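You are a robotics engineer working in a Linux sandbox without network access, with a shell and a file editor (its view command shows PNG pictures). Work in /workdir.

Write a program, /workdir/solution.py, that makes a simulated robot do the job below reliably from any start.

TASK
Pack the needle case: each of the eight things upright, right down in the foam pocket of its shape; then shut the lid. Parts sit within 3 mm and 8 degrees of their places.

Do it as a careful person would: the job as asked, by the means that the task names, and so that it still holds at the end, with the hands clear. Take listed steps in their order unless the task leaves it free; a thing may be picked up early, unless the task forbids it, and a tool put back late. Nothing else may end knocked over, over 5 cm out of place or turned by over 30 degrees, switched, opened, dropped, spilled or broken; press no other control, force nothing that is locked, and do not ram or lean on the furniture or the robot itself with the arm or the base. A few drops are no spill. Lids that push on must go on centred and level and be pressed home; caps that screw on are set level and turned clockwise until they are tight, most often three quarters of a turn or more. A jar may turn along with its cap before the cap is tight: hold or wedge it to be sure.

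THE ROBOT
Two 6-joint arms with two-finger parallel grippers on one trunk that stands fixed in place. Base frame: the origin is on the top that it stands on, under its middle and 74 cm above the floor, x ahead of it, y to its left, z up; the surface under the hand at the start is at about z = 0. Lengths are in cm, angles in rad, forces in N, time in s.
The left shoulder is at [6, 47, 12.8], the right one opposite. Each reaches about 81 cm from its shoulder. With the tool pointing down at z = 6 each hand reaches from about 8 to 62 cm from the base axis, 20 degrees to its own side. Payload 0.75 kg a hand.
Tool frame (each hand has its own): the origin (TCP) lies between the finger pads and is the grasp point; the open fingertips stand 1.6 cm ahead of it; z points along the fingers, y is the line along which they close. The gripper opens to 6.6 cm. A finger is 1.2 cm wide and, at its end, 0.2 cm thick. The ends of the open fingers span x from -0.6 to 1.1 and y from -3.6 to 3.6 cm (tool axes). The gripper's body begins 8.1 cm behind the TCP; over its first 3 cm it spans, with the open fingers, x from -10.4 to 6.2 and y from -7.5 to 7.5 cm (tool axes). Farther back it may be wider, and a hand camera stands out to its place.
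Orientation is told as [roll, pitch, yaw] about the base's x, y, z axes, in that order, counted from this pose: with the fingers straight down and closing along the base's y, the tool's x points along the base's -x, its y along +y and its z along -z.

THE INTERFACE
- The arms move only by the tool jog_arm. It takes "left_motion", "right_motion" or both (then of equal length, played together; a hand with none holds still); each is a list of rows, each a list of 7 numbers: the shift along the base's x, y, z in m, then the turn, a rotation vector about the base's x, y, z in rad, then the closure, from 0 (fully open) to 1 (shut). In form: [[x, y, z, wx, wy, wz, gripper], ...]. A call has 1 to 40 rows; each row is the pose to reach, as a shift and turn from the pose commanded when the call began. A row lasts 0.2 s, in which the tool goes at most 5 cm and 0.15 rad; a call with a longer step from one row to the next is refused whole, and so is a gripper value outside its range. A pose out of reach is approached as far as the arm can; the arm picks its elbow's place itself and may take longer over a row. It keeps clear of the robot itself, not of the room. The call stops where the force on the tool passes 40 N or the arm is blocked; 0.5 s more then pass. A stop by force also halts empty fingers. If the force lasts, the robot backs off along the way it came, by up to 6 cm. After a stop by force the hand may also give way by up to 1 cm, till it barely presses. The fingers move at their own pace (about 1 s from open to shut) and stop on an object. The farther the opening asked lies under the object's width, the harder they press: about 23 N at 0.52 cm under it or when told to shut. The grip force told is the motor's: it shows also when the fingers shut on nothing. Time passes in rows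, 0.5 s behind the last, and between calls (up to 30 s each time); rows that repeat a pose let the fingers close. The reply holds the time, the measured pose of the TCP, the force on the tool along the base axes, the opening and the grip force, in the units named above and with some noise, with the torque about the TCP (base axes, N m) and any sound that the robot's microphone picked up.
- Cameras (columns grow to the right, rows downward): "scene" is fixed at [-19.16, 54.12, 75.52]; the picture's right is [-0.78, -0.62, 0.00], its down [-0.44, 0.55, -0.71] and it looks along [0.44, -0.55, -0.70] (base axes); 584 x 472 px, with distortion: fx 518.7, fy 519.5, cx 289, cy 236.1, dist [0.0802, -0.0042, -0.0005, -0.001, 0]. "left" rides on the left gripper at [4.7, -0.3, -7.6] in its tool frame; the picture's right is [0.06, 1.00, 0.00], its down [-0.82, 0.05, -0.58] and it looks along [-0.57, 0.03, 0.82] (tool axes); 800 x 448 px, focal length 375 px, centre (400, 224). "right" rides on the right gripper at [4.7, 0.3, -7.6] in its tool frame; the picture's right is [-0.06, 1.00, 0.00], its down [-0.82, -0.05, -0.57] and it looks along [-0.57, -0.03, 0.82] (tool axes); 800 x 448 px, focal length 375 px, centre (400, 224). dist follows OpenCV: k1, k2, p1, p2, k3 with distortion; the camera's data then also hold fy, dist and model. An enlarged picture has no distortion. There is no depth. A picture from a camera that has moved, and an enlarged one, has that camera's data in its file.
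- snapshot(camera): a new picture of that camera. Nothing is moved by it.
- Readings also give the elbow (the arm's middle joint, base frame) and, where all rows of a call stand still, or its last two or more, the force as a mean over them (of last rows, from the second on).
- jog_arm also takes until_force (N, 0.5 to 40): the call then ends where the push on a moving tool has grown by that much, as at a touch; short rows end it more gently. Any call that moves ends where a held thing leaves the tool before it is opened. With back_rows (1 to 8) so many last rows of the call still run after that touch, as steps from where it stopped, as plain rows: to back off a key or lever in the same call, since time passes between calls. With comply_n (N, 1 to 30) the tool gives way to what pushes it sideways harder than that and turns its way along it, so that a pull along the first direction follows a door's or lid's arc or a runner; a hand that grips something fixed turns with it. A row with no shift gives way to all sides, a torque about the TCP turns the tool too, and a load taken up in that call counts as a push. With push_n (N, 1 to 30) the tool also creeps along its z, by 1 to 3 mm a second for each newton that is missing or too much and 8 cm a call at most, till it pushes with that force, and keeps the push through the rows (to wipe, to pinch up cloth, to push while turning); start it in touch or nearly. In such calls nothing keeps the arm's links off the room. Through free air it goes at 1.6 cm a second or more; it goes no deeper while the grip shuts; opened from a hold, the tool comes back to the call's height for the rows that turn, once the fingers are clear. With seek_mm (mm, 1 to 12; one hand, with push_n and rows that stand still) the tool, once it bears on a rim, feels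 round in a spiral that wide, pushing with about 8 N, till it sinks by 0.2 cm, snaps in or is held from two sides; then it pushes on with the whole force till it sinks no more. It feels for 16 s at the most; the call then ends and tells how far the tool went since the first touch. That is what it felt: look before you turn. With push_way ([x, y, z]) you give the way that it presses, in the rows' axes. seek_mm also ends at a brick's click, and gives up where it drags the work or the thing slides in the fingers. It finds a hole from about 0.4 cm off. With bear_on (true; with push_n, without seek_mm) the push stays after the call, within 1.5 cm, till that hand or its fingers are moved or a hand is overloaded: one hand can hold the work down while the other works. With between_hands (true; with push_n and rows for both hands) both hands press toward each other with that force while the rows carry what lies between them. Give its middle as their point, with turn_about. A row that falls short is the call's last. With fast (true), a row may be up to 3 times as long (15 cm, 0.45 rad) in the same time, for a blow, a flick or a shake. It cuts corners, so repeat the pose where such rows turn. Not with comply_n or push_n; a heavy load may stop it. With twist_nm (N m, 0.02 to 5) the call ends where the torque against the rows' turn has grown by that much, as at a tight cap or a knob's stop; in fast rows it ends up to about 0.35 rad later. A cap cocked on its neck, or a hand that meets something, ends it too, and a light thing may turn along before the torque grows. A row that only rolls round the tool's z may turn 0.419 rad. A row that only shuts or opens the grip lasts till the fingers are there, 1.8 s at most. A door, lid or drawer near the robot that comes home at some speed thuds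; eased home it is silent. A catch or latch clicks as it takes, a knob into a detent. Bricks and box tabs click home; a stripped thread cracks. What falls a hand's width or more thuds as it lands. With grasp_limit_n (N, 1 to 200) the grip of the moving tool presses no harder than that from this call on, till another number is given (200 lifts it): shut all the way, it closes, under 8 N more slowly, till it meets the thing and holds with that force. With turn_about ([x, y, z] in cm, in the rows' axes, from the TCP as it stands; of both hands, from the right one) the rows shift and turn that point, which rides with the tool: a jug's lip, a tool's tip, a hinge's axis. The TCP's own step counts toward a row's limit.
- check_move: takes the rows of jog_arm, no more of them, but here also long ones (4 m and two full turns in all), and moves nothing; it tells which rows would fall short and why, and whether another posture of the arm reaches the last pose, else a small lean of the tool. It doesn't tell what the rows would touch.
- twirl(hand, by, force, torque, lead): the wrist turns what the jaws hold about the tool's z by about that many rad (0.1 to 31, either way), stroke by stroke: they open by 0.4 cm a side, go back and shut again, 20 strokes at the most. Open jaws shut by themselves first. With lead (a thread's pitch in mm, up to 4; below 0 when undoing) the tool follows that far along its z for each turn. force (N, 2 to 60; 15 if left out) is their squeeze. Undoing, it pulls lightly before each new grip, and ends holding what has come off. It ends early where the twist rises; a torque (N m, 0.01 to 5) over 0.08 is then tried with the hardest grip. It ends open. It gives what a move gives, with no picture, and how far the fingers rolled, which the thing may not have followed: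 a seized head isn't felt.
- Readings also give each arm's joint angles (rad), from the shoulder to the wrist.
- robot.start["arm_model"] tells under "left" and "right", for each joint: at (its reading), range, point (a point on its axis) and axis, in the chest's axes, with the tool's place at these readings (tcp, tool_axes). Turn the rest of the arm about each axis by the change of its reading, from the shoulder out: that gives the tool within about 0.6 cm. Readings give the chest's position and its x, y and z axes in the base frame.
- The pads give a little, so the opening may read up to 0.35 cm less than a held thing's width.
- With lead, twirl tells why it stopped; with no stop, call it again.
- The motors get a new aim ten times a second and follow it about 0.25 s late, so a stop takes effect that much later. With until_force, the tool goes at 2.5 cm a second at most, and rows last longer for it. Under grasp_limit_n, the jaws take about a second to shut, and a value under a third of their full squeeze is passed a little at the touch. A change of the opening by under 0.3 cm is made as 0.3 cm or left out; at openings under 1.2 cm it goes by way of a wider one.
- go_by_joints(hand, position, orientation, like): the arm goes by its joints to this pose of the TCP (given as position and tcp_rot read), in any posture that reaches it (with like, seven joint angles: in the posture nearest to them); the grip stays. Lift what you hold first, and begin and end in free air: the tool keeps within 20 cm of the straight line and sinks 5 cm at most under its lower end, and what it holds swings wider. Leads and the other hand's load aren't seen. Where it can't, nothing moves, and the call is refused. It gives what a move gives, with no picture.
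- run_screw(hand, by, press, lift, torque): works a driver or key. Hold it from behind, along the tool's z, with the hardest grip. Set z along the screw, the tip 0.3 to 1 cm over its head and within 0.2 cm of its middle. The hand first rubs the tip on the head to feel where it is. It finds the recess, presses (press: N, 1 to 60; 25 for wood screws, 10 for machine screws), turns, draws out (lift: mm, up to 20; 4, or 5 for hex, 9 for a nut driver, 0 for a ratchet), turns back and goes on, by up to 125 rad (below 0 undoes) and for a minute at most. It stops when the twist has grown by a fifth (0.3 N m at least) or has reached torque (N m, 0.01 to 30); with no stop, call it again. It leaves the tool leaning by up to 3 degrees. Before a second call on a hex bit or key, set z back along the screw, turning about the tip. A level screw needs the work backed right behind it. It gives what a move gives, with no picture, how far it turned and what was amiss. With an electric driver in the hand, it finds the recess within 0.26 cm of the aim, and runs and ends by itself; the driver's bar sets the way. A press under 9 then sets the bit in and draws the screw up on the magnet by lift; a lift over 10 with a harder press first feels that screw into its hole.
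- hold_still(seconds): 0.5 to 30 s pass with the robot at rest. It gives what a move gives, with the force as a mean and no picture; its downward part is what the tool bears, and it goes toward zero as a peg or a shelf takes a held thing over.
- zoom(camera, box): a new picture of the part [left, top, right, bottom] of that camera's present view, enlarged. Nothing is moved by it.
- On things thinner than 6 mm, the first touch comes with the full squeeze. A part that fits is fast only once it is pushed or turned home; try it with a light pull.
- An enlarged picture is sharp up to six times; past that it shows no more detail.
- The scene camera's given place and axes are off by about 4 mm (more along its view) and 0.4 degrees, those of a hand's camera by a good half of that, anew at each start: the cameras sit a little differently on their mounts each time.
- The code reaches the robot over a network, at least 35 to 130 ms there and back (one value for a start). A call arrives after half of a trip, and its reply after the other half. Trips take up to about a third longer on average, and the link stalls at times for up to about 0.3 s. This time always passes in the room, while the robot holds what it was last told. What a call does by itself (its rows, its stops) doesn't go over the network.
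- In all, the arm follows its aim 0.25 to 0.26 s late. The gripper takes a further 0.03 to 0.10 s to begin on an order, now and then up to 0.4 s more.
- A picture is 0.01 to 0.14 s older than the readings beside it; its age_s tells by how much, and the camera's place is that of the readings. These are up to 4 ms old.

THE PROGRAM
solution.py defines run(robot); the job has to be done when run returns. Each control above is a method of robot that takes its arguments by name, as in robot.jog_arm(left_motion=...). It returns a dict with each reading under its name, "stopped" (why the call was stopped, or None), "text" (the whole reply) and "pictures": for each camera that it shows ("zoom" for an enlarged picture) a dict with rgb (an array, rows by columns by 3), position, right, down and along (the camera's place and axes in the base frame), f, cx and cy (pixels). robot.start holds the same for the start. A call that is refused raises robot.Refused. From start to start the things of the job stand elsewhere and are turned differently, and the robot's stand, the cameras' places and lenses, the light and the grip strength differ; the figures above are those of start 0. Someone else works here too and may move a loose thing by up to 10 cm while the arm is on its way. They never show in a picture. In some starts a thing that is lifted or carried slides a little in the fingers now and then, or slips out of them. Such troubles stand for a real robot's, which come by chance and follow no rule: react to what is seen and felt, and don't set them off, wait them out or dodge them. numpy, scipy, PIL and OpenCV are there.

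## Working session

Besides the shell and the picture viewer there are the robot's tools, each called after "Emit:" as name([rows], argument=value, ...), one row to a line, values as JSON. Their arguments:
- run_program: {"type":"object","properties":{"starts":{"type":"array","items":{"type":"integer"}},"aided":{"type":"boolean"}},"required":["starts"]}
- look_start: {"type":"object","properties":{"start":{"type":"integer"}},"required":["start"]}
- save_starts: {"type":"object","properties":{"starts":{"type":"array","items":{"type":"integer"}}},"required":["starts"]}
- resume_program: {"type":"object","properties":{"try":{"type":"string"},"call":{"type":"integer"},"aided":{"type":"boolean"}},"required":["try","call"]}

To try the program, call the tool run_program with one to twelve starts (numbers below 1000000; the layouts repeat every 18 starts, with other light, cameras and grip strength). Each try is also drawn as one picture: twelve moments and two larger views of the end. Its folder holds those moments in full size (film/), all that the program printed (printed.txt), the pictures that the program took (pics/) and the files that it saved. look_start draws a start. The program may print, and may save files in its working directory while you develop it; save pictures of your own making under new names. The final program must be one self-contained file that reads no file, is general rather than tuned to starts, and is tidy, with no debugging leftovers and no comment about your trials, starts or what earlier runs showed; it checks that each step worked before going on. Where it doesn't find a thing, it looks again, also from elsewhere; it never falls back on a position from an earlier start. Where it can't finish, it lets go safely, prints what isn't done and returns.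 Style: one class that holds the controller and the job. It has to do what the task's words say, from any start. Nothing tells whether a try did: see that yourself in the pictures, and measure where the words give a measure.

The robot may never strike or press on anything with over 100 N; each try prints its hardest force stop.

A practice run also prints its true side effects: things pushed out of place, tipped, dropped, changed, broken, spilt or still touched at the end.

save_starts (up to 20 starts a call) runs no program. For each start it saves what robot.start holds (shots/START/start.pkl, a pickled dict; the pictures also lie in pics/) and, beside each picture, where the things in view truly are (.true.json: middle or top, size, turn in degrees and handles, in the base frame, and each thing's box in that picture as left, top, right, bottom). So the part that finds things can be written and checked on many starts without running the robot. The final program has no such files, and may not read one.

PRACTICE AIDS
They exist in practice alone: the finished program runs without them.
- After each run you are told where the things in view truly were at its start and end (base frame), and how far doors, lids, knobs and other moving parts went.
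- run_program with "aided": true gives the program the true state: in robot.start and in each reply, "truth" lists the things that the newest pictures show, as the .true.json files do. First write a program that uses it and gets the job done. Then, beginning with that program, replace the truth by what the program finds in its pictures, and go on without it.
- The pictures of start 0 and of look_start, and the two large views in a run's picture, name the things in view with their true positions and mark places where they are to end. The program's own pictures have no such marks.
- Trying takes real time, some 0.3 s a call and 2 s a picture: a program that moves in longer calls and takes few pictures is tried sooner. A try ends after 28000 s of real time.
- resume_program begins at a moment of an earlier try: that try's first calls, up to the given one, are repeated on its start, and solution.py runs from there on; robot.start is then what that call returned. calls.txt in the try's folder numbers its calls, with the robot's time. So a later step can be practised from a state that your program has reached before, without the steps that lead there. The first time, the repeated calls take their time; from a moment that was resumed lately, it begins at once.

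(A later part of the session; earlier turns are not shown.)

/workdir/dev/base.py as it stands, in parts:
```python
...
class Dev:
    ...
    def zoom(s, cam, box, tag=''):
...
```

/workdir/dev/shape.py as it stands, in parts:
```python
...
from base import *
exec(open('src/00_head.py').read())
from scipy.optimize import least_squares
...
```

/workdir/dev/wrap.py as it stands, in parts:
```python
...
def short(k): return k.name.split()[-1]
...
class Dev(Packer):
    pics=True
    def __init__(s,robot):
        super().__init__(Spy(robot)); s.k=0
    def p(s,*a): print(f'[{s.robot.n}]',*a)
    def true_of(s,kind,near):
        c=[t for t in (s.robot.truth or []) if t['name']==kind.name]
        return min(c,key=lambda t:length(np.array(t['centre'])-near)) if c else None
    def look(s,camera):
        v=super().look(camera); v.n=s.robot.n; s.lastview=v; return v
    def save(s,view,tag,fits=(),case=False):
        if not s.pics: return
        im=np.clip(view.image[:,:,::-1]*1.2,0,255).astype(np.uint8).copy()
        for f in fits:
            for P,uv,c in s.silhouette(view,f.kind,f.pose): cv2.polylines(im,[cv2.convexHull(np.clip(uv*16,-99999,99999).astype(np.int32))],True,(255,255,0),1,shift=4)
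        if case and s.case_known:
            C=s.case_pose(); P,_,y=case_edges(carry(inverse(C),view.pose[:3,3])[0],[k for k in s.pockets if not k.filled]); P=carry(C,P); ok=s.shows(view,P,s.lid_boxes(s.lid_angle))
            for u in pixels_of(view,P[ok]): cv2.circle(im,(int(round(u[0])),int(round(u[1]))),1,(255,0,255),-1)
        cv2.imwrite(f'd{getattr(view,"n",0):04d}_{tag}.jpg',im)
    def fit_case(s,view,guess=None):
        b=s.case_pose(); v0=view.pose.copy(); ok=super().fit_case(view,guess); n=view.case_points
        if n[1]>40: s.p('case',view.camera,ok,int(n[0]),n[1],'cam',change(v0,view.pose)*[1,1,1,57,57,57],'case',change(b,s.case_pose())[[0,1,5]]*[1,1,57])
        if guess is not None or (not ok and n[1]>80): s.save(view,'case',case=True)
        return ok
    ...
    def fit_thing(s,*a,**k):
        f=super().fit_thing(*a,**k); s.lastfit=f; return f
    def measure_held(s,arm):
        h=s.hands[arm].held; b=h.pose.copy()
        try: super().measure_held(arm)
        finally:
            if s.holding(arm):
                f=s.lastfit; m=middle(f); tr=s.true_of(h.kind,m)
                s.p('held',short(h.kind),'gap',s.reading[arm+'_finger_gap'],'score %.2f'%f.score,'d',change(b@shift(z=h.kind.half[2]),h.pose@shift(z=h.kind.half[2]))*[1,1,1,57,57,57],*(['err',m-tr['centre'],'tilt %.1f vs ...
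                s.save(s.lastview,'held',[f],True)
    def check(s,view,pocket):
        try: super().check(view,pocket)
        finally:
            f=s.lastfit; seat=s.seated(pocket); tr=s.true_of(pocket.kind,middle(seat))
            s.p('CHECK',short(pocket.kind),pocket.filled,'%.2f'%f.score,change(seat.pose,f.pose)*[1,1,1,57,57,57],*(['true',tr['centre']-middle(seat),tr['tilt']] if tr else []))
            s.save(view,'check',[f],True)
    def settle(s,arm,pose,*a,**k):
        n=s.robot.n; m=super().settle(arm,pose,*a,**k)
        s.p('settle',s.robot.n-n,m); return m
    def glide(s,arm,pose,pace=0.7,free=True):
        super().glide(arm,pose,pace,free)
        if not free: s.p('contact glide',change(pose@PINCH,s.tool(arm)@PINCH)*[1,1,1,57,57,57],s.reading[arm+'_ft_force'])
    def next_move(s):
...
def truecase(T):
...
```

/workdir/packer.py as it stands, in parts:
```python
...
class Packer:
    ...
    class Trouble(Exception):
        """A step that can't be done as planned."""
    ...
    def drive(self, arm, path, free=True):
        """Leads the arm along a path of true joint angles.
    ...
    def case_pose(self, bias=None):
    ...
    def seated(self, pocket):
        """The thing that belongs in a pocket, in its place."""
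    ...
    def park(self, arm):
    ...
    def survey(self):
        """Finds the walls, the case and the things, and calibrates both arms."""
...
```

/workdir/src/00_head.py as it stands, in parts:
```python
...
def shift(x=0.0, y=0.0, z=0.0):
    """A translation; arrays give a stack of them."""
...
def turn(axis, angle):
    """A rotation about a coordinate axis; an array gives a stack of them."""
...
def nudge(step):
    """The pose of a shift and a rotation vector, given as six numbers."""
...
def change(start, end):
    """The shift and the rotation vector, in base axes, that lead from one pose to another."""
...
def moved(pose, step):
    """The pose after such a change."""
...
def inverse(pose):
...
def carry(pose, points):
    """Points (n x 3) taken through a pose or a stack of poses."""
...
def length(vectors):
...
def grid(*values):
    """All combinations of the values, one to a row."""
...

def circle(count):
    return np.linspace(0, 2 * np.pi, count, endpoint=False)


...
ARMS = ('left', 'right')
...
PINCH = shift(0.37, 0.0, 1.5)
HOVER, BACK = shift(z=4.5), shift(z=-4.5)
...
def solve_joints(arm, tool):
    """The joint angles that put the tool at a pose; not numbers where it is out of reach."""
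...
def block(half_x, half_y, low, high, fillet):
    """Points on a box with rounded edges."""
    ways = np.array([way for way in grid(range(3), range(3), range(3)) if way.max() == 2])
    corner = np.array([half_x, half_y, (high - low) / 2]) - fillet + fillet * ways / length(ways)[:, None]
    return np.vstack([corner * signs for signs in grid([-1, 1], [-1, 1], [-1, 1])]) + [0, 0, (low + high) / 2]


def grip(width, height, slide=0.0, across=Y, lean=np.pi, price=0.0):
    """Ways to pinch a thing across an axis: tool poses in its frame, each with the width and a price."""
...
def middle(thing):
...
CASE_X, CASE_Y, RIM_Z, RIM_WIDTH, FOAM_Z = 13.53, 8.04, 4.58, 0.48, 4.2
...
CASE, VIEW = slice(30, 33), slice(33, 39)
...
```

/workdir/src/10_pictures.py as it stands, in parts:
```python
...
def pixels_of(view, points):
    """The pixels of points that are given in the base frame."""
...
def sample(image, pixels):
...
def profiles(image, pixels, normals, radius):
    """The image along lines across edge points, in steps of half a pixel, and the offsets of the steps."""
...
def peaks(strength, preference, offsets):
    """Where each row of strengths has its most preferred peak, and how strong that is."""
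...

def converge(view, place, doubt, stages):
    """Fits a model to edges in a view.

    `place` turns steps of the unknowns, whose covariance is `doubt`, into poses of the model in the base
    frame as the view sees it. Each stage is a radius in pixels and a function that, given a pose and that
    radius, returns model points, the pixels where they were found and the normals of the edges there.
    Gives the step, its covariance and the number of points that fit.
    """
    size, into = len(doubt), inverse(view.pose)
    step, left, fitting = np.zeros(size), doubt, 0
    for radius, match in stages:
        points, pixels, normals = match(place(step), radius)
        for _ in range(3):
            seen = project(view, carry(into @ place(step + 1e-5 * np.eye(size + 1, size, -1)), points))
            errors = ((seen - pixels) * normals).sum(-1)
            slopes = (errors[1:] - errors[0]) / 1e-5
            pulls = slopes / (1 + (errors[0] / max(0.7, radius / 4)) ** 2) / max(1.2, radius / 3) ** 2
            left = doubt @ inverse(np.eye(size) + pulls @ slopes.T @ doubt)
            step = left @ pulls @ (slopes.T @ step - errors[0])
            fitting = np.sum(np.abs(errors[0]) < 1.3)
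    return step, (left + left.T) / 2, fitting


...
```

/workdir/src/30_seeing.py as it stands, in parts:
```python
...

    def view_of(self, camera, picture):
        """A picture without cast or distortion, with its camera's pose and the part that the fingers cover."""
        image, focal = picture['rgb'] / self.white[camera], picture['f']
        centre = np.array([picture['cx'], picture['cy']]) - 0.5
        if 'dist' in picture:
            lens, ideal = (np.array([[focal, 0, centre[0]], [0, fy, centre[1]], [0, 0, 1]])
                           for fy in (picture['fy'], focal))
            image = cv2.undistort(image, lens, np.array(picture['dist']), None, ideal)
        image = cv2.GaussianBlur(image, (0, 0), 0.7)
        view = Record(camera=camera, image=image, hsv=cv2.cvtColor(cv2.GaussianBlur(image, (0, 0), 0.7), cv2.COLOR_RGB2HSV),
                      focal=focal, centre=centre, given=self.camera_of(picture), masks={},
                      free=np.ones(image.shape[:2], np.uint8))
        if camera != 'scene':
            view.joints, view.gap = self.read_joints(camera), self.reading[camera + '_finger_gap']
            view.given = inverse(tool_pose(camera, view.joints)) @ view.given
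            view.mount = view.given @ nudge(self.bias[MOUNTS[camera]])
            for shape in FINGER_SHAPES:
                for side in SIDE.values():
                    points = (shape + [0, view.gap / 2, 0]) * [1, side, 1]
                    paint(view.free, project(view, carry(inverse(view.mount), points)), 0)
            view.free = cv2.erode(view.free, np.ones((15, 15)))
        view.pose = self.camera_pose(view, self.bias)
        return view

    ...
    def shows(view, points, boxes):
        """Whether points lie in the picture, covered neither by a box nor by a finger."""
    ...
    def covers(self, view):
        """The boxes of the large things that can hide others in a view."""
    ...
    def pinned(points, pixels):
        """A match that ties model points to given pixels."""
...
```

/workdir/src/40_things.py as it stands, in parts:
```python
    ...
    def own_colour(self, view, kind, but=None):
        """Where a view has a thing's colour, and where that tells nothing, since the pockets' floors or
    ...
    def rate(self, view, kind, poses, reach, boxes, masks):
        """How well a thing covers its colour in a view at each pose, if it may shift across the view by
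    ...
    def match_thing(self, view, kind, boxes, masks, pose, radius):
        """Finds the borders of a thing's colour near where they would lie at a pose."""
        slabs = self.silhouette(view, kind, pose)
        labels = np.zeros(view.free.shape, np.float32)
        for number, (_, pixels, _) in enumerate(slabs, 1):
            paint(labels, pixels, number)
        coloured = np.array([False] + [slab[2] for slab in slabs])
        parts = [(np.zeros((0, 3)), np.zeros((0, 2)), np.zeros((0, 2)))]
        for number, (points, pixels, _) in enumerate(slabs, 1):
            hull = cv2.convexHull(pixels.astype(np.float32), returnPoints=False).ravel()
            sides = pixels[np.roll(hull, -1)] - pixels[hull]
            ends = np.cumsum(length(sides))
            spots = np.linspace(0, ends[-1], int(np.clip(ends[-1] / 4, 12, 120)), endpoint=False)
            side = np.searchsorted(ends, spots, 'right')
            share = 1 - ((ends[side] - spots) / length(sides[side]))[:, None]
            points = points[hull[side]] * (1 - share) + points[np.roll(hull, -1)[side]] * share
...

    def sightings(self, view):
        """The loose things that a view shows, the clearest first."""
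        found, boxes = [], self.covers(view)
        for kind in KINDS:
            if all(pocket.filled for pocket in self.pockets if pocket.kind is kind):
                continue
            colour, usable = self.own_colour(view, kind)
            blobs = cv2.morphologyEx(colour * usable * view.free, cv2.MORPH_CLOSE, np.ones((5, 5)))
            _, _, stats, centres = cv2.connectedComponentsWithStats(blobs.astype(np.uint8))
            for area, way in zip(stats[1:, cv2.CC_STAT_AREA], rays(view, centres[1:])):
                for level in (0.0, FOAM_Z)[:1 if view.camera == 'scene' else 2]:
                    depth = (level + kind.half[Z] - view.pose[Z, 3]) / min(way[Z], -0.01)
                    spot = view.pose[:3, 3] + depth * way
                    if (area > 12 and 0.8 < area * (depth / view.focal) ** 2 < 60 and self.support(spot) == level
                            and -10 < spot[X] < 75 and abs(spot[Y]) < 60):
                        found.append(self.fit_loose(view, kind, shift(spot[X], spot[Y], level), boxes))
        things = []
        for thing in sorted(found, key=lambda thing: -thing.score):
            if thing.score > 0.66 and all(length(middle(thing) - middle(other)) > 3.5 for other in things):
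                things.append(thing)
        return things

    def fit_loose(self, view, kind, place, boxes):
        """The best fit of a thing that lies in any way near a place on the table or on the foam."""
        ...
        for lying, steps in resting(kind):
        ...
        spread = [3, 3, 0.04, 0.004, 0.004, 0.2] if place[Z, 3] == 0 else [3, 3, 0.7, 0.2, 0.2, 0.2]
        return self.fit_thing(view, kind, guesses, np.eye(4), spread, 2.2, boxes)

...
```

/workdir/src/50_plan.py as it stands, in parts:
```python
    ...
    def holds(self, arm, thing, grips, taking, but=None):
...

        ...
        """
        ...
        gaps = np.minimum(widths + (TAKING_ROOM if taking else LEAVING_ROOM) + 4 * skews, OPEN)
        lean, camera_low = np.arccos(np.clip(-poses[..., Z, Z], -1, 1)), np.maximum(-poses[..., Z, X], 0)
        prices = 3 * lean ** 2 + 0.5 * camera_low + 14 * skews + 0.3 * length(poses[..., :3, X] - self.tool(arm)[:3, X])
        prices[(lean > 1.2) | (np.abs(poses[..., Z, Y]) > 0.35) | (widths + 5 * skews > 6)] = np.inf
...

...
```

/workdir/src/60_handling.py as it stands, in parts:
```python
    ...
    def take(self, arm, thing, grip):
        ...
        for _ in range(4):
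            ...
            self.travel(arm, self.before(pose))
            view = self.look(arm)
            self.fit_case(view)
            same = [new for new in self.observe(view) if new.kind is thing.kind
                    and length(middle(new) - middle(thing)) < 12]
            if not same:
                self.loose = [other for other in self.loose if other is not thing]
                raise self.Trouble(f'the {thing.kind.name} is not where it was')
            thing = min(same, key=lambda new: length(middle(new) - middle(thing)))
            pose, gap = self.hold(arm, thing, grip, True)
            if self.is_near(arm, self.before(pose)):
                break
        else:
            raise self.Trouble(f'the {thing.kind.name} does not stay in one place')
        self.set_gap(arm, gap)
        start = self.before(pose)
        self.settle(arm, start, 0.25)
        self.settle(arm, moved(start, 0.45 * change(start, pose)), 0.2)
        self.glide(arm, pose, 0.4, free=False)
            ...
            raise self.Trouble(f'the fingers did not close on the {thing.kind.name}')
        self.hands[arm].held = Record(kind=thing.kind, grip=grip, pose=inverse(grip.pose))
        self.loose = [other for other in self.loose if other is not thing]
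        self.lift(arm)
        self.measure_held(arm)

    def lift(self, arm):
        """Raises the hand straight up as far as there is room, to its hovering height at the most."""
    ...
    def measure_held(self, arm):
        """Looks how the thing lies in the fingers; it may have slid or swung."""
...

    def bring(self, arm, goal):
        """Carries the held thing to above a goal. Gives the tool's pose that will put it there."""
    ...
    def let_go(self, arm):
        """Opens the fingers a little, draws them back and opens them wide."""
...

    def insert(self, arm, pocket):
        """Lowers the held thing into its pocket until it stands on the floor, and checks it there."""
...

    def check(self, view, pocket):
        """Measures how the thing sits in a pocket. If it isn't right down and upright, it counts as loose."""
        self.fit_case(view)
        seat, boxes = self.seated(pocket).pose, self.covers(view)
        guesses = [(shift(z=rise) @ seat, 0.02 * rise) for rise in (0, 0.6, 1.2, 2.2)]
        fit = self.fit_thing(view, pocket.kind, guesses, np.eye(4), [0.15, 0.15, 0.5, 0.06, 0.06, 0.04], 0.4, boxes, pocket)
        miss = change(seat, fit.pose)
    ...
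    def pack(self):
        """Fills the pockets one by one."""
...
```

View /workdir/v/a.png

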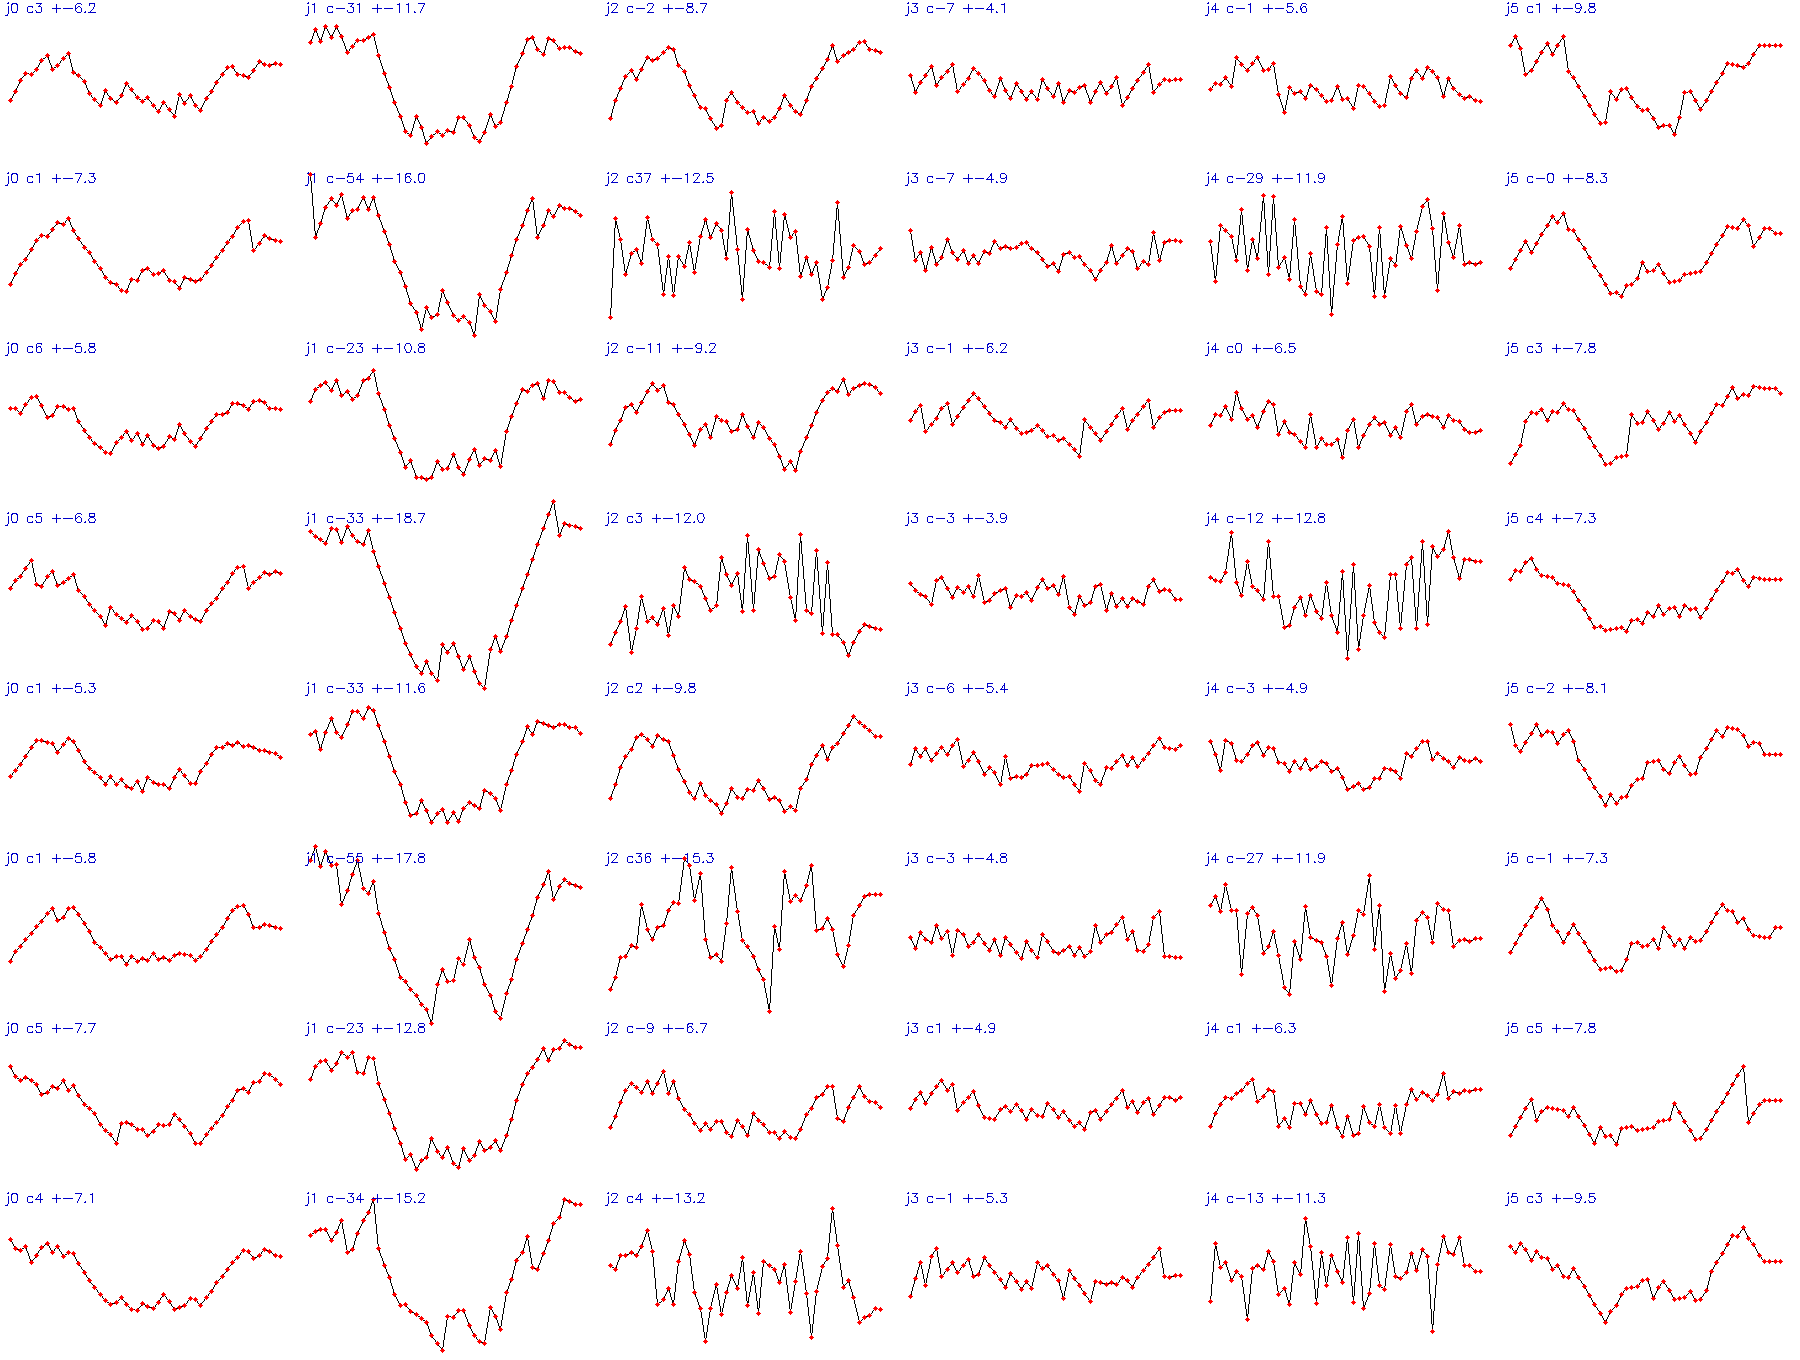

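```bash
cd /workdir; python3 - <<'E'
def sub(f,a,b,n=1):
    s=open(f).read(); assert s.count(a)>=1,(f,a); open(f,'w').write(s.replace(a,b))
def cut(f,a,b,new):
    s=open(f).read(); i=s.index(a); j=s.index(b,i) if b else len(s); open(f,'w').write(s[:i]+new+s[j:])
f='src/10_pictures.py'
sub(f,"def converge(view, place, doubt, stages):","def converge(view, place, doubt, stages, noise=1.2):")
sub(f,"""    Gives the step, its covariance and the number of points that fit.""","""    `noise` is the error of a point in pixels. Gives the step, its covariance and how many points fit.""")
sub(f,"/ max(1.2, radius / 3) ** 2","/ max(noise, radius / 3) ** 2")
sub(f,"np.abs(errors[0]) < 1.3","np.abs(errors[0]) < 0.45 * radius")
f='src/30_seeing.py'
sub(f,"""    def view_of(self""","""    def look_closer(self, view, thing):
        \"\"\"Takes an enlarged picture of a thing; it is also exposed for that part alone.\"\"\"
        pixels = pixels_of(view, carry(thing.pose @ shift(z=thing.kind.half[Z]), CORNERS * (thing.kind.half + 0.7)))
        size = np.array(view.free.shape[::-1])
        half = np.clip(np.ptp(np.clip(pixels, 0, size), axis=0) / 2, 0.16 * size, size / 2)
        centre = np.clip((np.clip(pixels.min(0), 0, size) + np.clip(pixels.max(0), 0, size)) / 2, half, size - half)
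        part = np.r_[centre - half, centre + half].round().astype(int).tolist()
        return self.view_of(view.camera, self.robot.zoom(camera=view.camera, box=part)['pictures']['zoom'])

    def view_of(self""")
sub(f,"np.ones((15, 15)))","np.ones((int(focal / 25),) * 2))")
sub('src/00_head.py',"def circle(count):","""CORNERS = grid([-1, 1], [-1, 1], [-1, 1])


def circle(count):""")
sub('src/00_head.py',"for signs in grid([-1, 1], [-1, 1], [-1, 1])]","for signs in CORNERS]")
f='src/40_things.py'
cut(f,"        parts = [(np.zeros((0, 3))","    def sightings",'''        parts = [(np.zeros((0, 3)), np.zeros((0, 2)), np.zeros((0, 2)), np.zeros(0, bool))]
        for number, (points, pixels, _) in enumerate(slabs, 1):
            hull = cv2.convexHull(pixels.astype(np.float32), returnPoints=False).ravel()
            sides = pixels[np.roll(hull, -1)] - pixels[hull]
            ends = np.cumsum(length(sides))
            spots = np.linspace(0, ends[-1], int(np.clip(ends[-1] / 4, 12, 120)), endpoint=False)
            side = np.searchsorted(ends, spots, 'right')
            share = 1 - ((ends[side] - spots) / length(sides[side]))[:, None]
            points = points[hull[side]] * (1 - share) + points[np.roll(hull, -1)[side]] * share
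            at = pixels_of(view, carry(pose, points))
            normals = sides[side][:, ::-1] * [1, -1] / length(sides[side])[:, None]
            inner, outer = np.round(sample(labels, np.round([at - 2 * normals, at + 2.5 * normals]))).astype(int)
            keep = (inner == number) & (outer < number) & self.shows(view, carry(pose, points), boxes)
            border = coloured[inner] != coloured[outer]
            keep &= border | (outer == 0)
            parts.append((points[keep], at[keep], normals[keep] * (1 if coloured[number] else -1), border[keep]))
        points, pixels, normals, border = (np.concatenate(part) for part in zip(*parts))
        if not len(points):
            return points, pixels, normals
        lines, offsets = profiles(view.image, pixels, normals, radius)
        inside, _ = profiles(masks[0], pixels - 2.5 * normals, normals, radius)
        outside, _ = profiles(masks[0] * masks[1], pixels + 3 * normals, normals, radius)
        preference = np.where(border[:, None], 0.15 + inside, 0.3) * (1.05 - outside) * np.exp(-(offsets / radius) ** 2)
        found, strength = peaks(length(lines[:, 4:] - lines[:, :-4]), preference[:, 2:-2], offsets[2:-2])
        good = strength > 2
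        return points[good], (pixels + found[:, None] * normals)[good], normals[good]

    def fit_thing(self, view, kind, guesses, frame, spread, reach, boxes, pocket=None):
        """The best fit of a thing in a view, from guesses that are each a pose and a handicap. It may
        differ from them by the spread, which is given as shifts and turns in a frame."""
        masks = self.own_colour(view, kind, pocket)
        ratings = self.rate(view, kind, [pose for pose, _ in guesses], reach, boxes, masks)
        order = np.argsort([handicap - score for (_, handicap), (score, _, _) in zip(guesses, ratings)])
        corners, scale = (CORNERS + [0, 0, 1]) * kind.half, view.focal / length(view.pose[:3, 3] - frame[:3, 3])
        fits = []
        for index in order[:2]:
            (pose, handicap), (_, offset, _) = guesses[index], ratings[index]

            def place(step, start=inverse(frame) @ pose):
                return frame @ nudge(step) @ start

            stages = [(20, self.pinned(corners, pixels_of(view, carry(pose, corners)) + offset))]
            stages += [(max(3.0, size * scale), lambda *where: self.match_thing(view, kind, boxes, masks, *where))
                       for size in (0.3, 0.18, 0.1, 0.06)]
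            step, _, fitting = converge(view, place, np.diag(spread) ** 2, stages, max(1.2, 0.07 * scale))
            (score, _, seen), = self.rate(view, kind, [place(step)], 0, boxes, masks)
            fits.append(Record(kind=kind, pose=place(step), score=(score - handicap) * (fitting >= 8), seen=seen,
                               fitting=fitting))
        return max(fits, key=lambda fit: fit.score)

''')
sub(f,"self.fit_thing(view, kind, guesses, np.eye(4), spread, 2.2, boxes)","self.fit_thing(view, kind, guesses, place, spread, 2.2, boxes)")
f='src/50_plan.py'
sub(f,"lean, camera_low = np.arccos(np.clip(-poses[..., Z, Z], -1, 1)), np.maximum(-poses[..., Z, X], 0)","""lean = np.arccos(np.clip(-poses[..., Z, Z], -1, 1))
        sight = poses[..., :2, :3] @ (self.hands[arm].mount - PINCH)[:3, 3] / 10
        end_on = np.exp(-(length(sight) / 0.3) ** 2)""")
sub(f,"0.5 * camera_low","1.5 * end_on")
f='src/60_handling.py'
sub(f,"""        self.hands[arm].held = Record(kind=thing.kind, grip=grip, pose=inverse(grip.pose))
        self.loose = [other for other in self.loose if other is not thing]
        self.lift(arm)
        self.measure_held(arm)
""","""        held = self.hands[arm].held = Record(kind=thing.kind, grip=grip, pose=inverse(grip.pose))
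        self.loose = [other for other in self.loose if other is not thing]
        standing = pose @ held.pose
        standing[:2, 3] += change(pose @ PINCH, self.tool(arm) @ PINCH)[:2] * 0.5
        view = self.look_closer(view, Record(kind=held.kind, pose=view.pose @ inverse(view.mount) @ held.pose))
        fit = self.fit_thing(view, held.kind, [(standing, 0)], shift(*standing[:3, 3]),
                             [0.3, 0.3, 0.06, 0.008, 0.008, 0.04], 0.6, self.covers(view))
        held.pose = held.anchor = view.mount @ inverse(view.pose) @ (fit.pose if fit.score > 0.6 else standing)
        self.lift(arm)
""")
cut(f,"        view = self.look(arm)\n        tool = view.pose @ inverse(view.mount)","    def bring",'''        view = self.look(arm)
        self.fit_case(view)
        view = self.look_closer(view, Record(kind=held.kind, pose=view.pose @ inverse(view.mount) @ held.pose))
        tool = view.pose @ inverse(view.mount)
        pinch = shift(*(tool @ PINCH)[:3, 3]) @ turn(Z, np.arctan2(-tool[X, Y], tool[Y, Y]))
        guesses = [(pinch @ shift(z=-slide) @ turn(Y, swing) @ inverse(pinch) @ tool @ held.anchor,
                    0.05 * abs(swing) + 0.02 * slide)
                   for swing, slide in grid([0, -0.2, 0.2, -0.45, 0.45, -0.8, 0.8], [0, 0.8])]
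        slid = self.fit_thing(view, held.kind, guesses[:1], pinch, [0.05, 0.04, 0.3, 0.006, 0.012, 0.006], 0, [])
        shifted = self.fit_thing(view, held.kind, guesses, pinch, [0.3, 0.08, 0.5, 0.02, 0.15, 0.02], 1.0, [])
        if max(slid.score, shifted.score) < 0.65:
            raise self.Trouble(f'the {held.kind.name} is not seen well in the fingers')
        held.pose = inverse(tool) @ slid.pose
        if shifted.fitting > 1.15 * slid.fitting + 5 or shifted.score > slid.score + 0.04:
            held.pose = held.anchor = inverse(tool) @ shifted.pose

''')
cut(f,"    def insert(","    def check(",'''    def press(self, arm, pose, height):
        """Lowers the held thing to a height over the tool pose that seats it. If it catches, it is pressed
        lightly and rocked in small circles. Tells whether it got there."""
        self.glide(arm, shift(z=height - 0.3) @ pose, 0.25, free=False)
        for radius in (0.2, 0.35, None):
            above = change(pose @ PINCH, self.tool(arm) @ PINCH)[Z]
            if above < height + 0.25 or radius is None:
                return above < height + 0.25
            angles, swell = np.arange(1, 25) * np.pi / 4, np.sin(np.linspace(0.3, np.pi, 24)) ** 0.5
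            steps = np.c_[radius * np.cos(angles), radius * np.sin(angles), np.zeros((24, 3)), 0.03 * np.sin(0.7 * angles)]
            centre = shift(z=max(height - 0.3, above - 0.7)) @ pose @ PINCH
            self.drive(arm, solve_joints(arm, moved(centre, steps * np.nan_to_num(swell)[:, None]) @ inverse(PINCH)), free=False)

    def insert(self, arm, pocket):
        """Lowers the held thing into its pocket until it stands on the floor, and checks it there."""
        depth = FOAM_Z - pocket.seat[Z, 3]
        for attempt in range(8):
            aside = shift(*0.09 * np.sqrt(attempt) * np.array([np.cos(2.4 * attempt), np.sin(2.4 * attempt)]))
            pose = aside @ self.bring(arm, self.seated(pocket))
            self.settle(arm, shift(z=depth + 0.45) @ pose, 0.05)
            entered = self.press(arm, pose, depth - 0.6)
            self.doubt[CASE, CASE] += np.diag([0.05, 0.05, 0.003]) ** 2
            if entered:
                pose[:2, 3] += change(pose @ PINCH, self.tool(arm) @ PINCH)[:2] / 2
                self.press(arm, pose, 0)
                break
            self.glide(arm, HOVER @ pose, 0.5)
        else:
            raise self.Trouble(f'the {pocket.kind.name} does not go into its pocket')
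        self.let_go(arm)
        pocket.filled = True
        self.check(self.look(arm), pocket)

''')
sub(f,"""        seat, boxes = self.seated(pocket).pose, self.covers(view)
""","""        view = self.look_closer(view, self.seated(pocket))
        seat, boxes = self.seated(pocket).pose, self.covers(view)
""")
sub(f,"guesses, np.eye(4), [0.15, 0.15, 0.5, 0.06, 0.06, 0.04]","guesses, seat, [0.1, 0.1, 0.5, 0.06, 0.06, 0.04]")
f='dev/wrap.py'
sub(f,"    def save(s,view","""    def look_closer(s,view,thing):
        v=super().look_closer(view,thing); v.n=s.robot.n; s.lastview=v; return v
    def save(s,view""")
sub(f,"s.lastfit=f; return f","s.prevfit=getattr(s,'lastfit',None); s.lastfit=f; return f")
cut(f,"                f=s.lastfit; m=middle(f)","    def check",'''                v=s.lastview; f=Record(kind=h.kind,pose=v.pose@inverse(v.mount)@h.pose); m=middle(f); tr=s.true_of(h.kind,m); A,B=s.prevfit,s.lastfit; Hh=shift(z=h.kind.half[2])
                s.p('held',short(h.kind),'SLIP' if h.anchor is h.pose else '','%.2f/%d %.2f/%d'%(A.score,A.fitting,B.score,B.fitting),'d',change(b@Hh,h.pose@Hh)[[0,1,2,4]]*[1,1,1,57],'B-A',change(A.pose@Hh,B.pose@Hh)[:5]*[1,1,1,57,57],*(['err',s.rel(m)-s.trel(tr['centre']),'tilt %.1f vs'%np.degrees(np.arccos(min(1,f.pose[2,2]))),tr['tilt']] if tr else []))
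                s.save(v,'held',[f],True)
    def rel(s,m): return carry(inverse(s.case_pose()),m)[0]
    def trel(s,m): return carry(inverse(truecase(s.robot.start['truth'])),m)[0]
    def press(s,arm,pose,height):
        n=s.robot.n; ok=super().press(arm,pose,height); s.p('press %.1f'%height,ok,s.robot.n-n,change(pose@PINCH,s.tool(arm)@PINCH)[:3]); return ok
''')
sub(f,"tr['centre']-middle(seat)","s.trel(tr['centre'])-s.rel(middle(seat))")
sub(f,"s.save(view,'check'","s.save(s.lastview,'check'")
sub(f,"        if not free: s.p('contact glide'","        if not free and s.verbose: s.p('contact glide'")
sub(f,"        s.p('settle',s.robot.n-n,m); return m","""        if s.verbose or length(m[:2])>.2: s.p('settle',s.robot.n-n,m)
        return m""")
sub(f,"        if n[1]>40: s.p(","        if n[1]>40 and (s.verbose or (not ok and n[1]>90) or length(change(b,s.case_pose())[:2])>.3): s.p(")
sub(f,"    pics=True","    pics=True; verbose=False")
E
dev/build.sh
cat > dev/whole.py <<'E'
import sys; sys.path.insert(0,'/workdir/dev')
from wrap import *
def run(robot):
    d=Dev(robot)
    try:
        d.survey()
        d.pack()
        for a in ARMS: d.park(a)
    except Exception: traceback.print_exc(file=sys.stdout)
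    d.p('done',[int(k.filled) for k in d.pockets],time.process_time())
    pickle.dump({k:v for k,v in d.__dict__.items() if k in('bias','doubt','walls','white')},open('state.pkl','wb'))
E
cp dev/whole.py solution.py
```

```text
(no output)
```

Emit:
run_program(starts=[0], aided=true)

```text
start 0: the program ran to its end; ended at 938 s after 440 calls; force stops 0; side effects: none; picture: runs/009_start0/film.png
truly, at the start (base frame, cm): needle case middle [28.6, 2.3, 2.3], turned 8.0 degrees; record weight middle [27.2, -27.0, 2.0], turned -143.0 degrees; record centre middle [13.9, 31.0, 1.3], turned 77.0 degrees; record centre middle [52.8, -32.4, 1.3], turned 29.0 degrees; stylus cleaner bottle middle [10.1, 17.2, 2.8], turned -143.0 degrees; record brush middle [12.3, -16.1, 1.7], turned -110.0 degrees; stylus box middle [20.6, 26.5, 1.7], turned 18.0 degrees; stylus box middle [27.5, -46.2, 1.7], turned -157.0 degrees; music drive middle [9.6, 3.6, 2.2], turned 170.0 degrees; needle case lid middle [26.5, 17.3, 11.6], turned to 110.0 degrees (shut 0.0, open 110.0)
truly, at the end (base frame, cm): needle case middle [28.6, 2.3, 2.3], turned 8.0 degrees; record weight middle [19.1, 6.0, 4.8], turned -151.0 degrees; record centre middle [32.1, 7.6, 4.5], turned 73.0 degrees; record centre middle [26.0, 6.9, 4.5], turned 116.0 degrees; stylus cleaner bottle middle [37.7, 8.8, 4.0], turned -122.0 degrees; record brush middle [22.8, -0.9, 5.3], turned -173.0 degrees; stylus box middle [29.3, 0.4, 4.3], turned 97.0 degrees; stylus box middle [34.2, 1.1, 4.3], turned -172.0 degrees; music drive middle [39.1, 1.9, 4.0], turned -172.0 degrees; needle case lid middle [26.5, 17.3, 11.6], turned to 110.0 degrees (shut 0.0, open 110.0)
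truly, parts that move: needle case lid turns from 0 (shut) to 110 (open) degrees: 110 at the start, 108.9 to 110 on the way, 110 at the end
1  0.01  0.05 -0.01] B-A [-0.07 -0.01  0.12 -0.15  1.93] err [-1.25  0.48  0.46] tilt 0.4 vs 89
[302] press 1.0 False 3 [0.09 0.26 1.49]
[306] held brush  0.85/48 0.85/59 d [-0.    0.   -0.03  0.  ] B-A [-0.02 -0.    0.1  -0.22  2.25] err [-1.22  0.42  0.53] tilt 0.3 vs 89
[315] press 1.0 False 3 [0.16 0.31 1.52]
[319] held brush SLIP 0.84/43 0.83/55 d [-0.01 -0.01 -0.07  2.83] B-A [ 0.   -0.01  0.11 -0.28  2.84] err [-1.21  0.48  0.56] tilt 2.9 vs 88
[328] press 1.0 False 3 [0.29 0.26 1.59]
[332] held brush SLIP 0.86/37 0.85/49 d [0.13 0.02 0.19 6.6 ] B-A [-0.09  0.01 -0.01 -0.92  6.32] err [-1.2   0.5   0.36] tilt 6.6 vs 89
[341] press 1.0 False 3 [0.11 0.14 1.36]
[345] held brush  0.84/40 0.86/44 d [-0.03 -0.01 -0.1  -0.  ] B-A [ 0.13  0.05 -0.27  0.49 -3.57] err [-1.21  0.44  0.47] tilt 0.2 vs 88
[351] press 1.0 False 3 [0.15 0.13 1.48]
[355] held brush  0.85/47 0.85/43 d [0.06 0.01 0.22 0.1 ] B-A [-0.17  0.02 -0.3  -0.41  2.25] err [-1.19  0.5   0.31] tilt 0.3 vs 88
[363] press 1.0 True 2 [0.08 0.42 1.24]
[366] press 0.0 False 3 [0.05 0.42 1.27]
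[370] CHECK brush False 0.90 [-0.03  0.11  0.8  -4.35 -1.36  1.84] true [ 1.21 -0.06  1.  ] 88
Trying again: the record brush does not sit right in its pocket.
[371] === MOVE brush right 4.1 direct w 2.2 lean 5
[374] obs right brush(21.2,-0.5 0.93/0.7 err2.0)
Trying again: the fingers did not close on the record brush.
[382] === MOVE brush right 3.1 direct w 2.2 lean 5
[385] obs right brush(20.5,-0.6 0.95/0.7 err2.6)
Trying again: the fingers did not close on the record brush.
[392] === MOVE brush right 3.1 direct w 2.2 lean 5
[395] obs right brush(22.3,-0.5 0.93/0.8 err1.6)
[398] obs right
Trying again: the record brush is not where it was.
[402] obs right brush(22.7,-0.2 0.96/1.0 err0.7)
[402] === MOVE brush left 3.9 direct w 2.2 lean 5
[408] obs left
Trying again: the record brush is not where it was.
[412] obs left brush(22.4,-0.4 0.95/0.9 err0.9)
[412] === MOVE brush right 3.3 direct w 2.2 lean 5
[418] obs right
Trying again: the record brush is not where it was.
[421] obs right brush(22.3,-0.5 0.95/0.9 err1.0)
[421] === MOVE brush left 3.3 direct w 2.2 lean 0
[426] obs left
Trying again: the record brush is not where it was.
[430] obs left brush(22.5,-0.4 0.96/0.9 err0.8)
[430] === MOVE brush right 3.3 direct w 2.2 lean 5
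[436] obs right
Trying again: the record brush is not where it was.
[439] obs right brush(22.6,-0.9 0.80/1.0 UP[ 0.   1.  -0.1] err0.3)
[440] done [1, 1, 1, 1, 0, 1, 1, 1] 33.660132949
```

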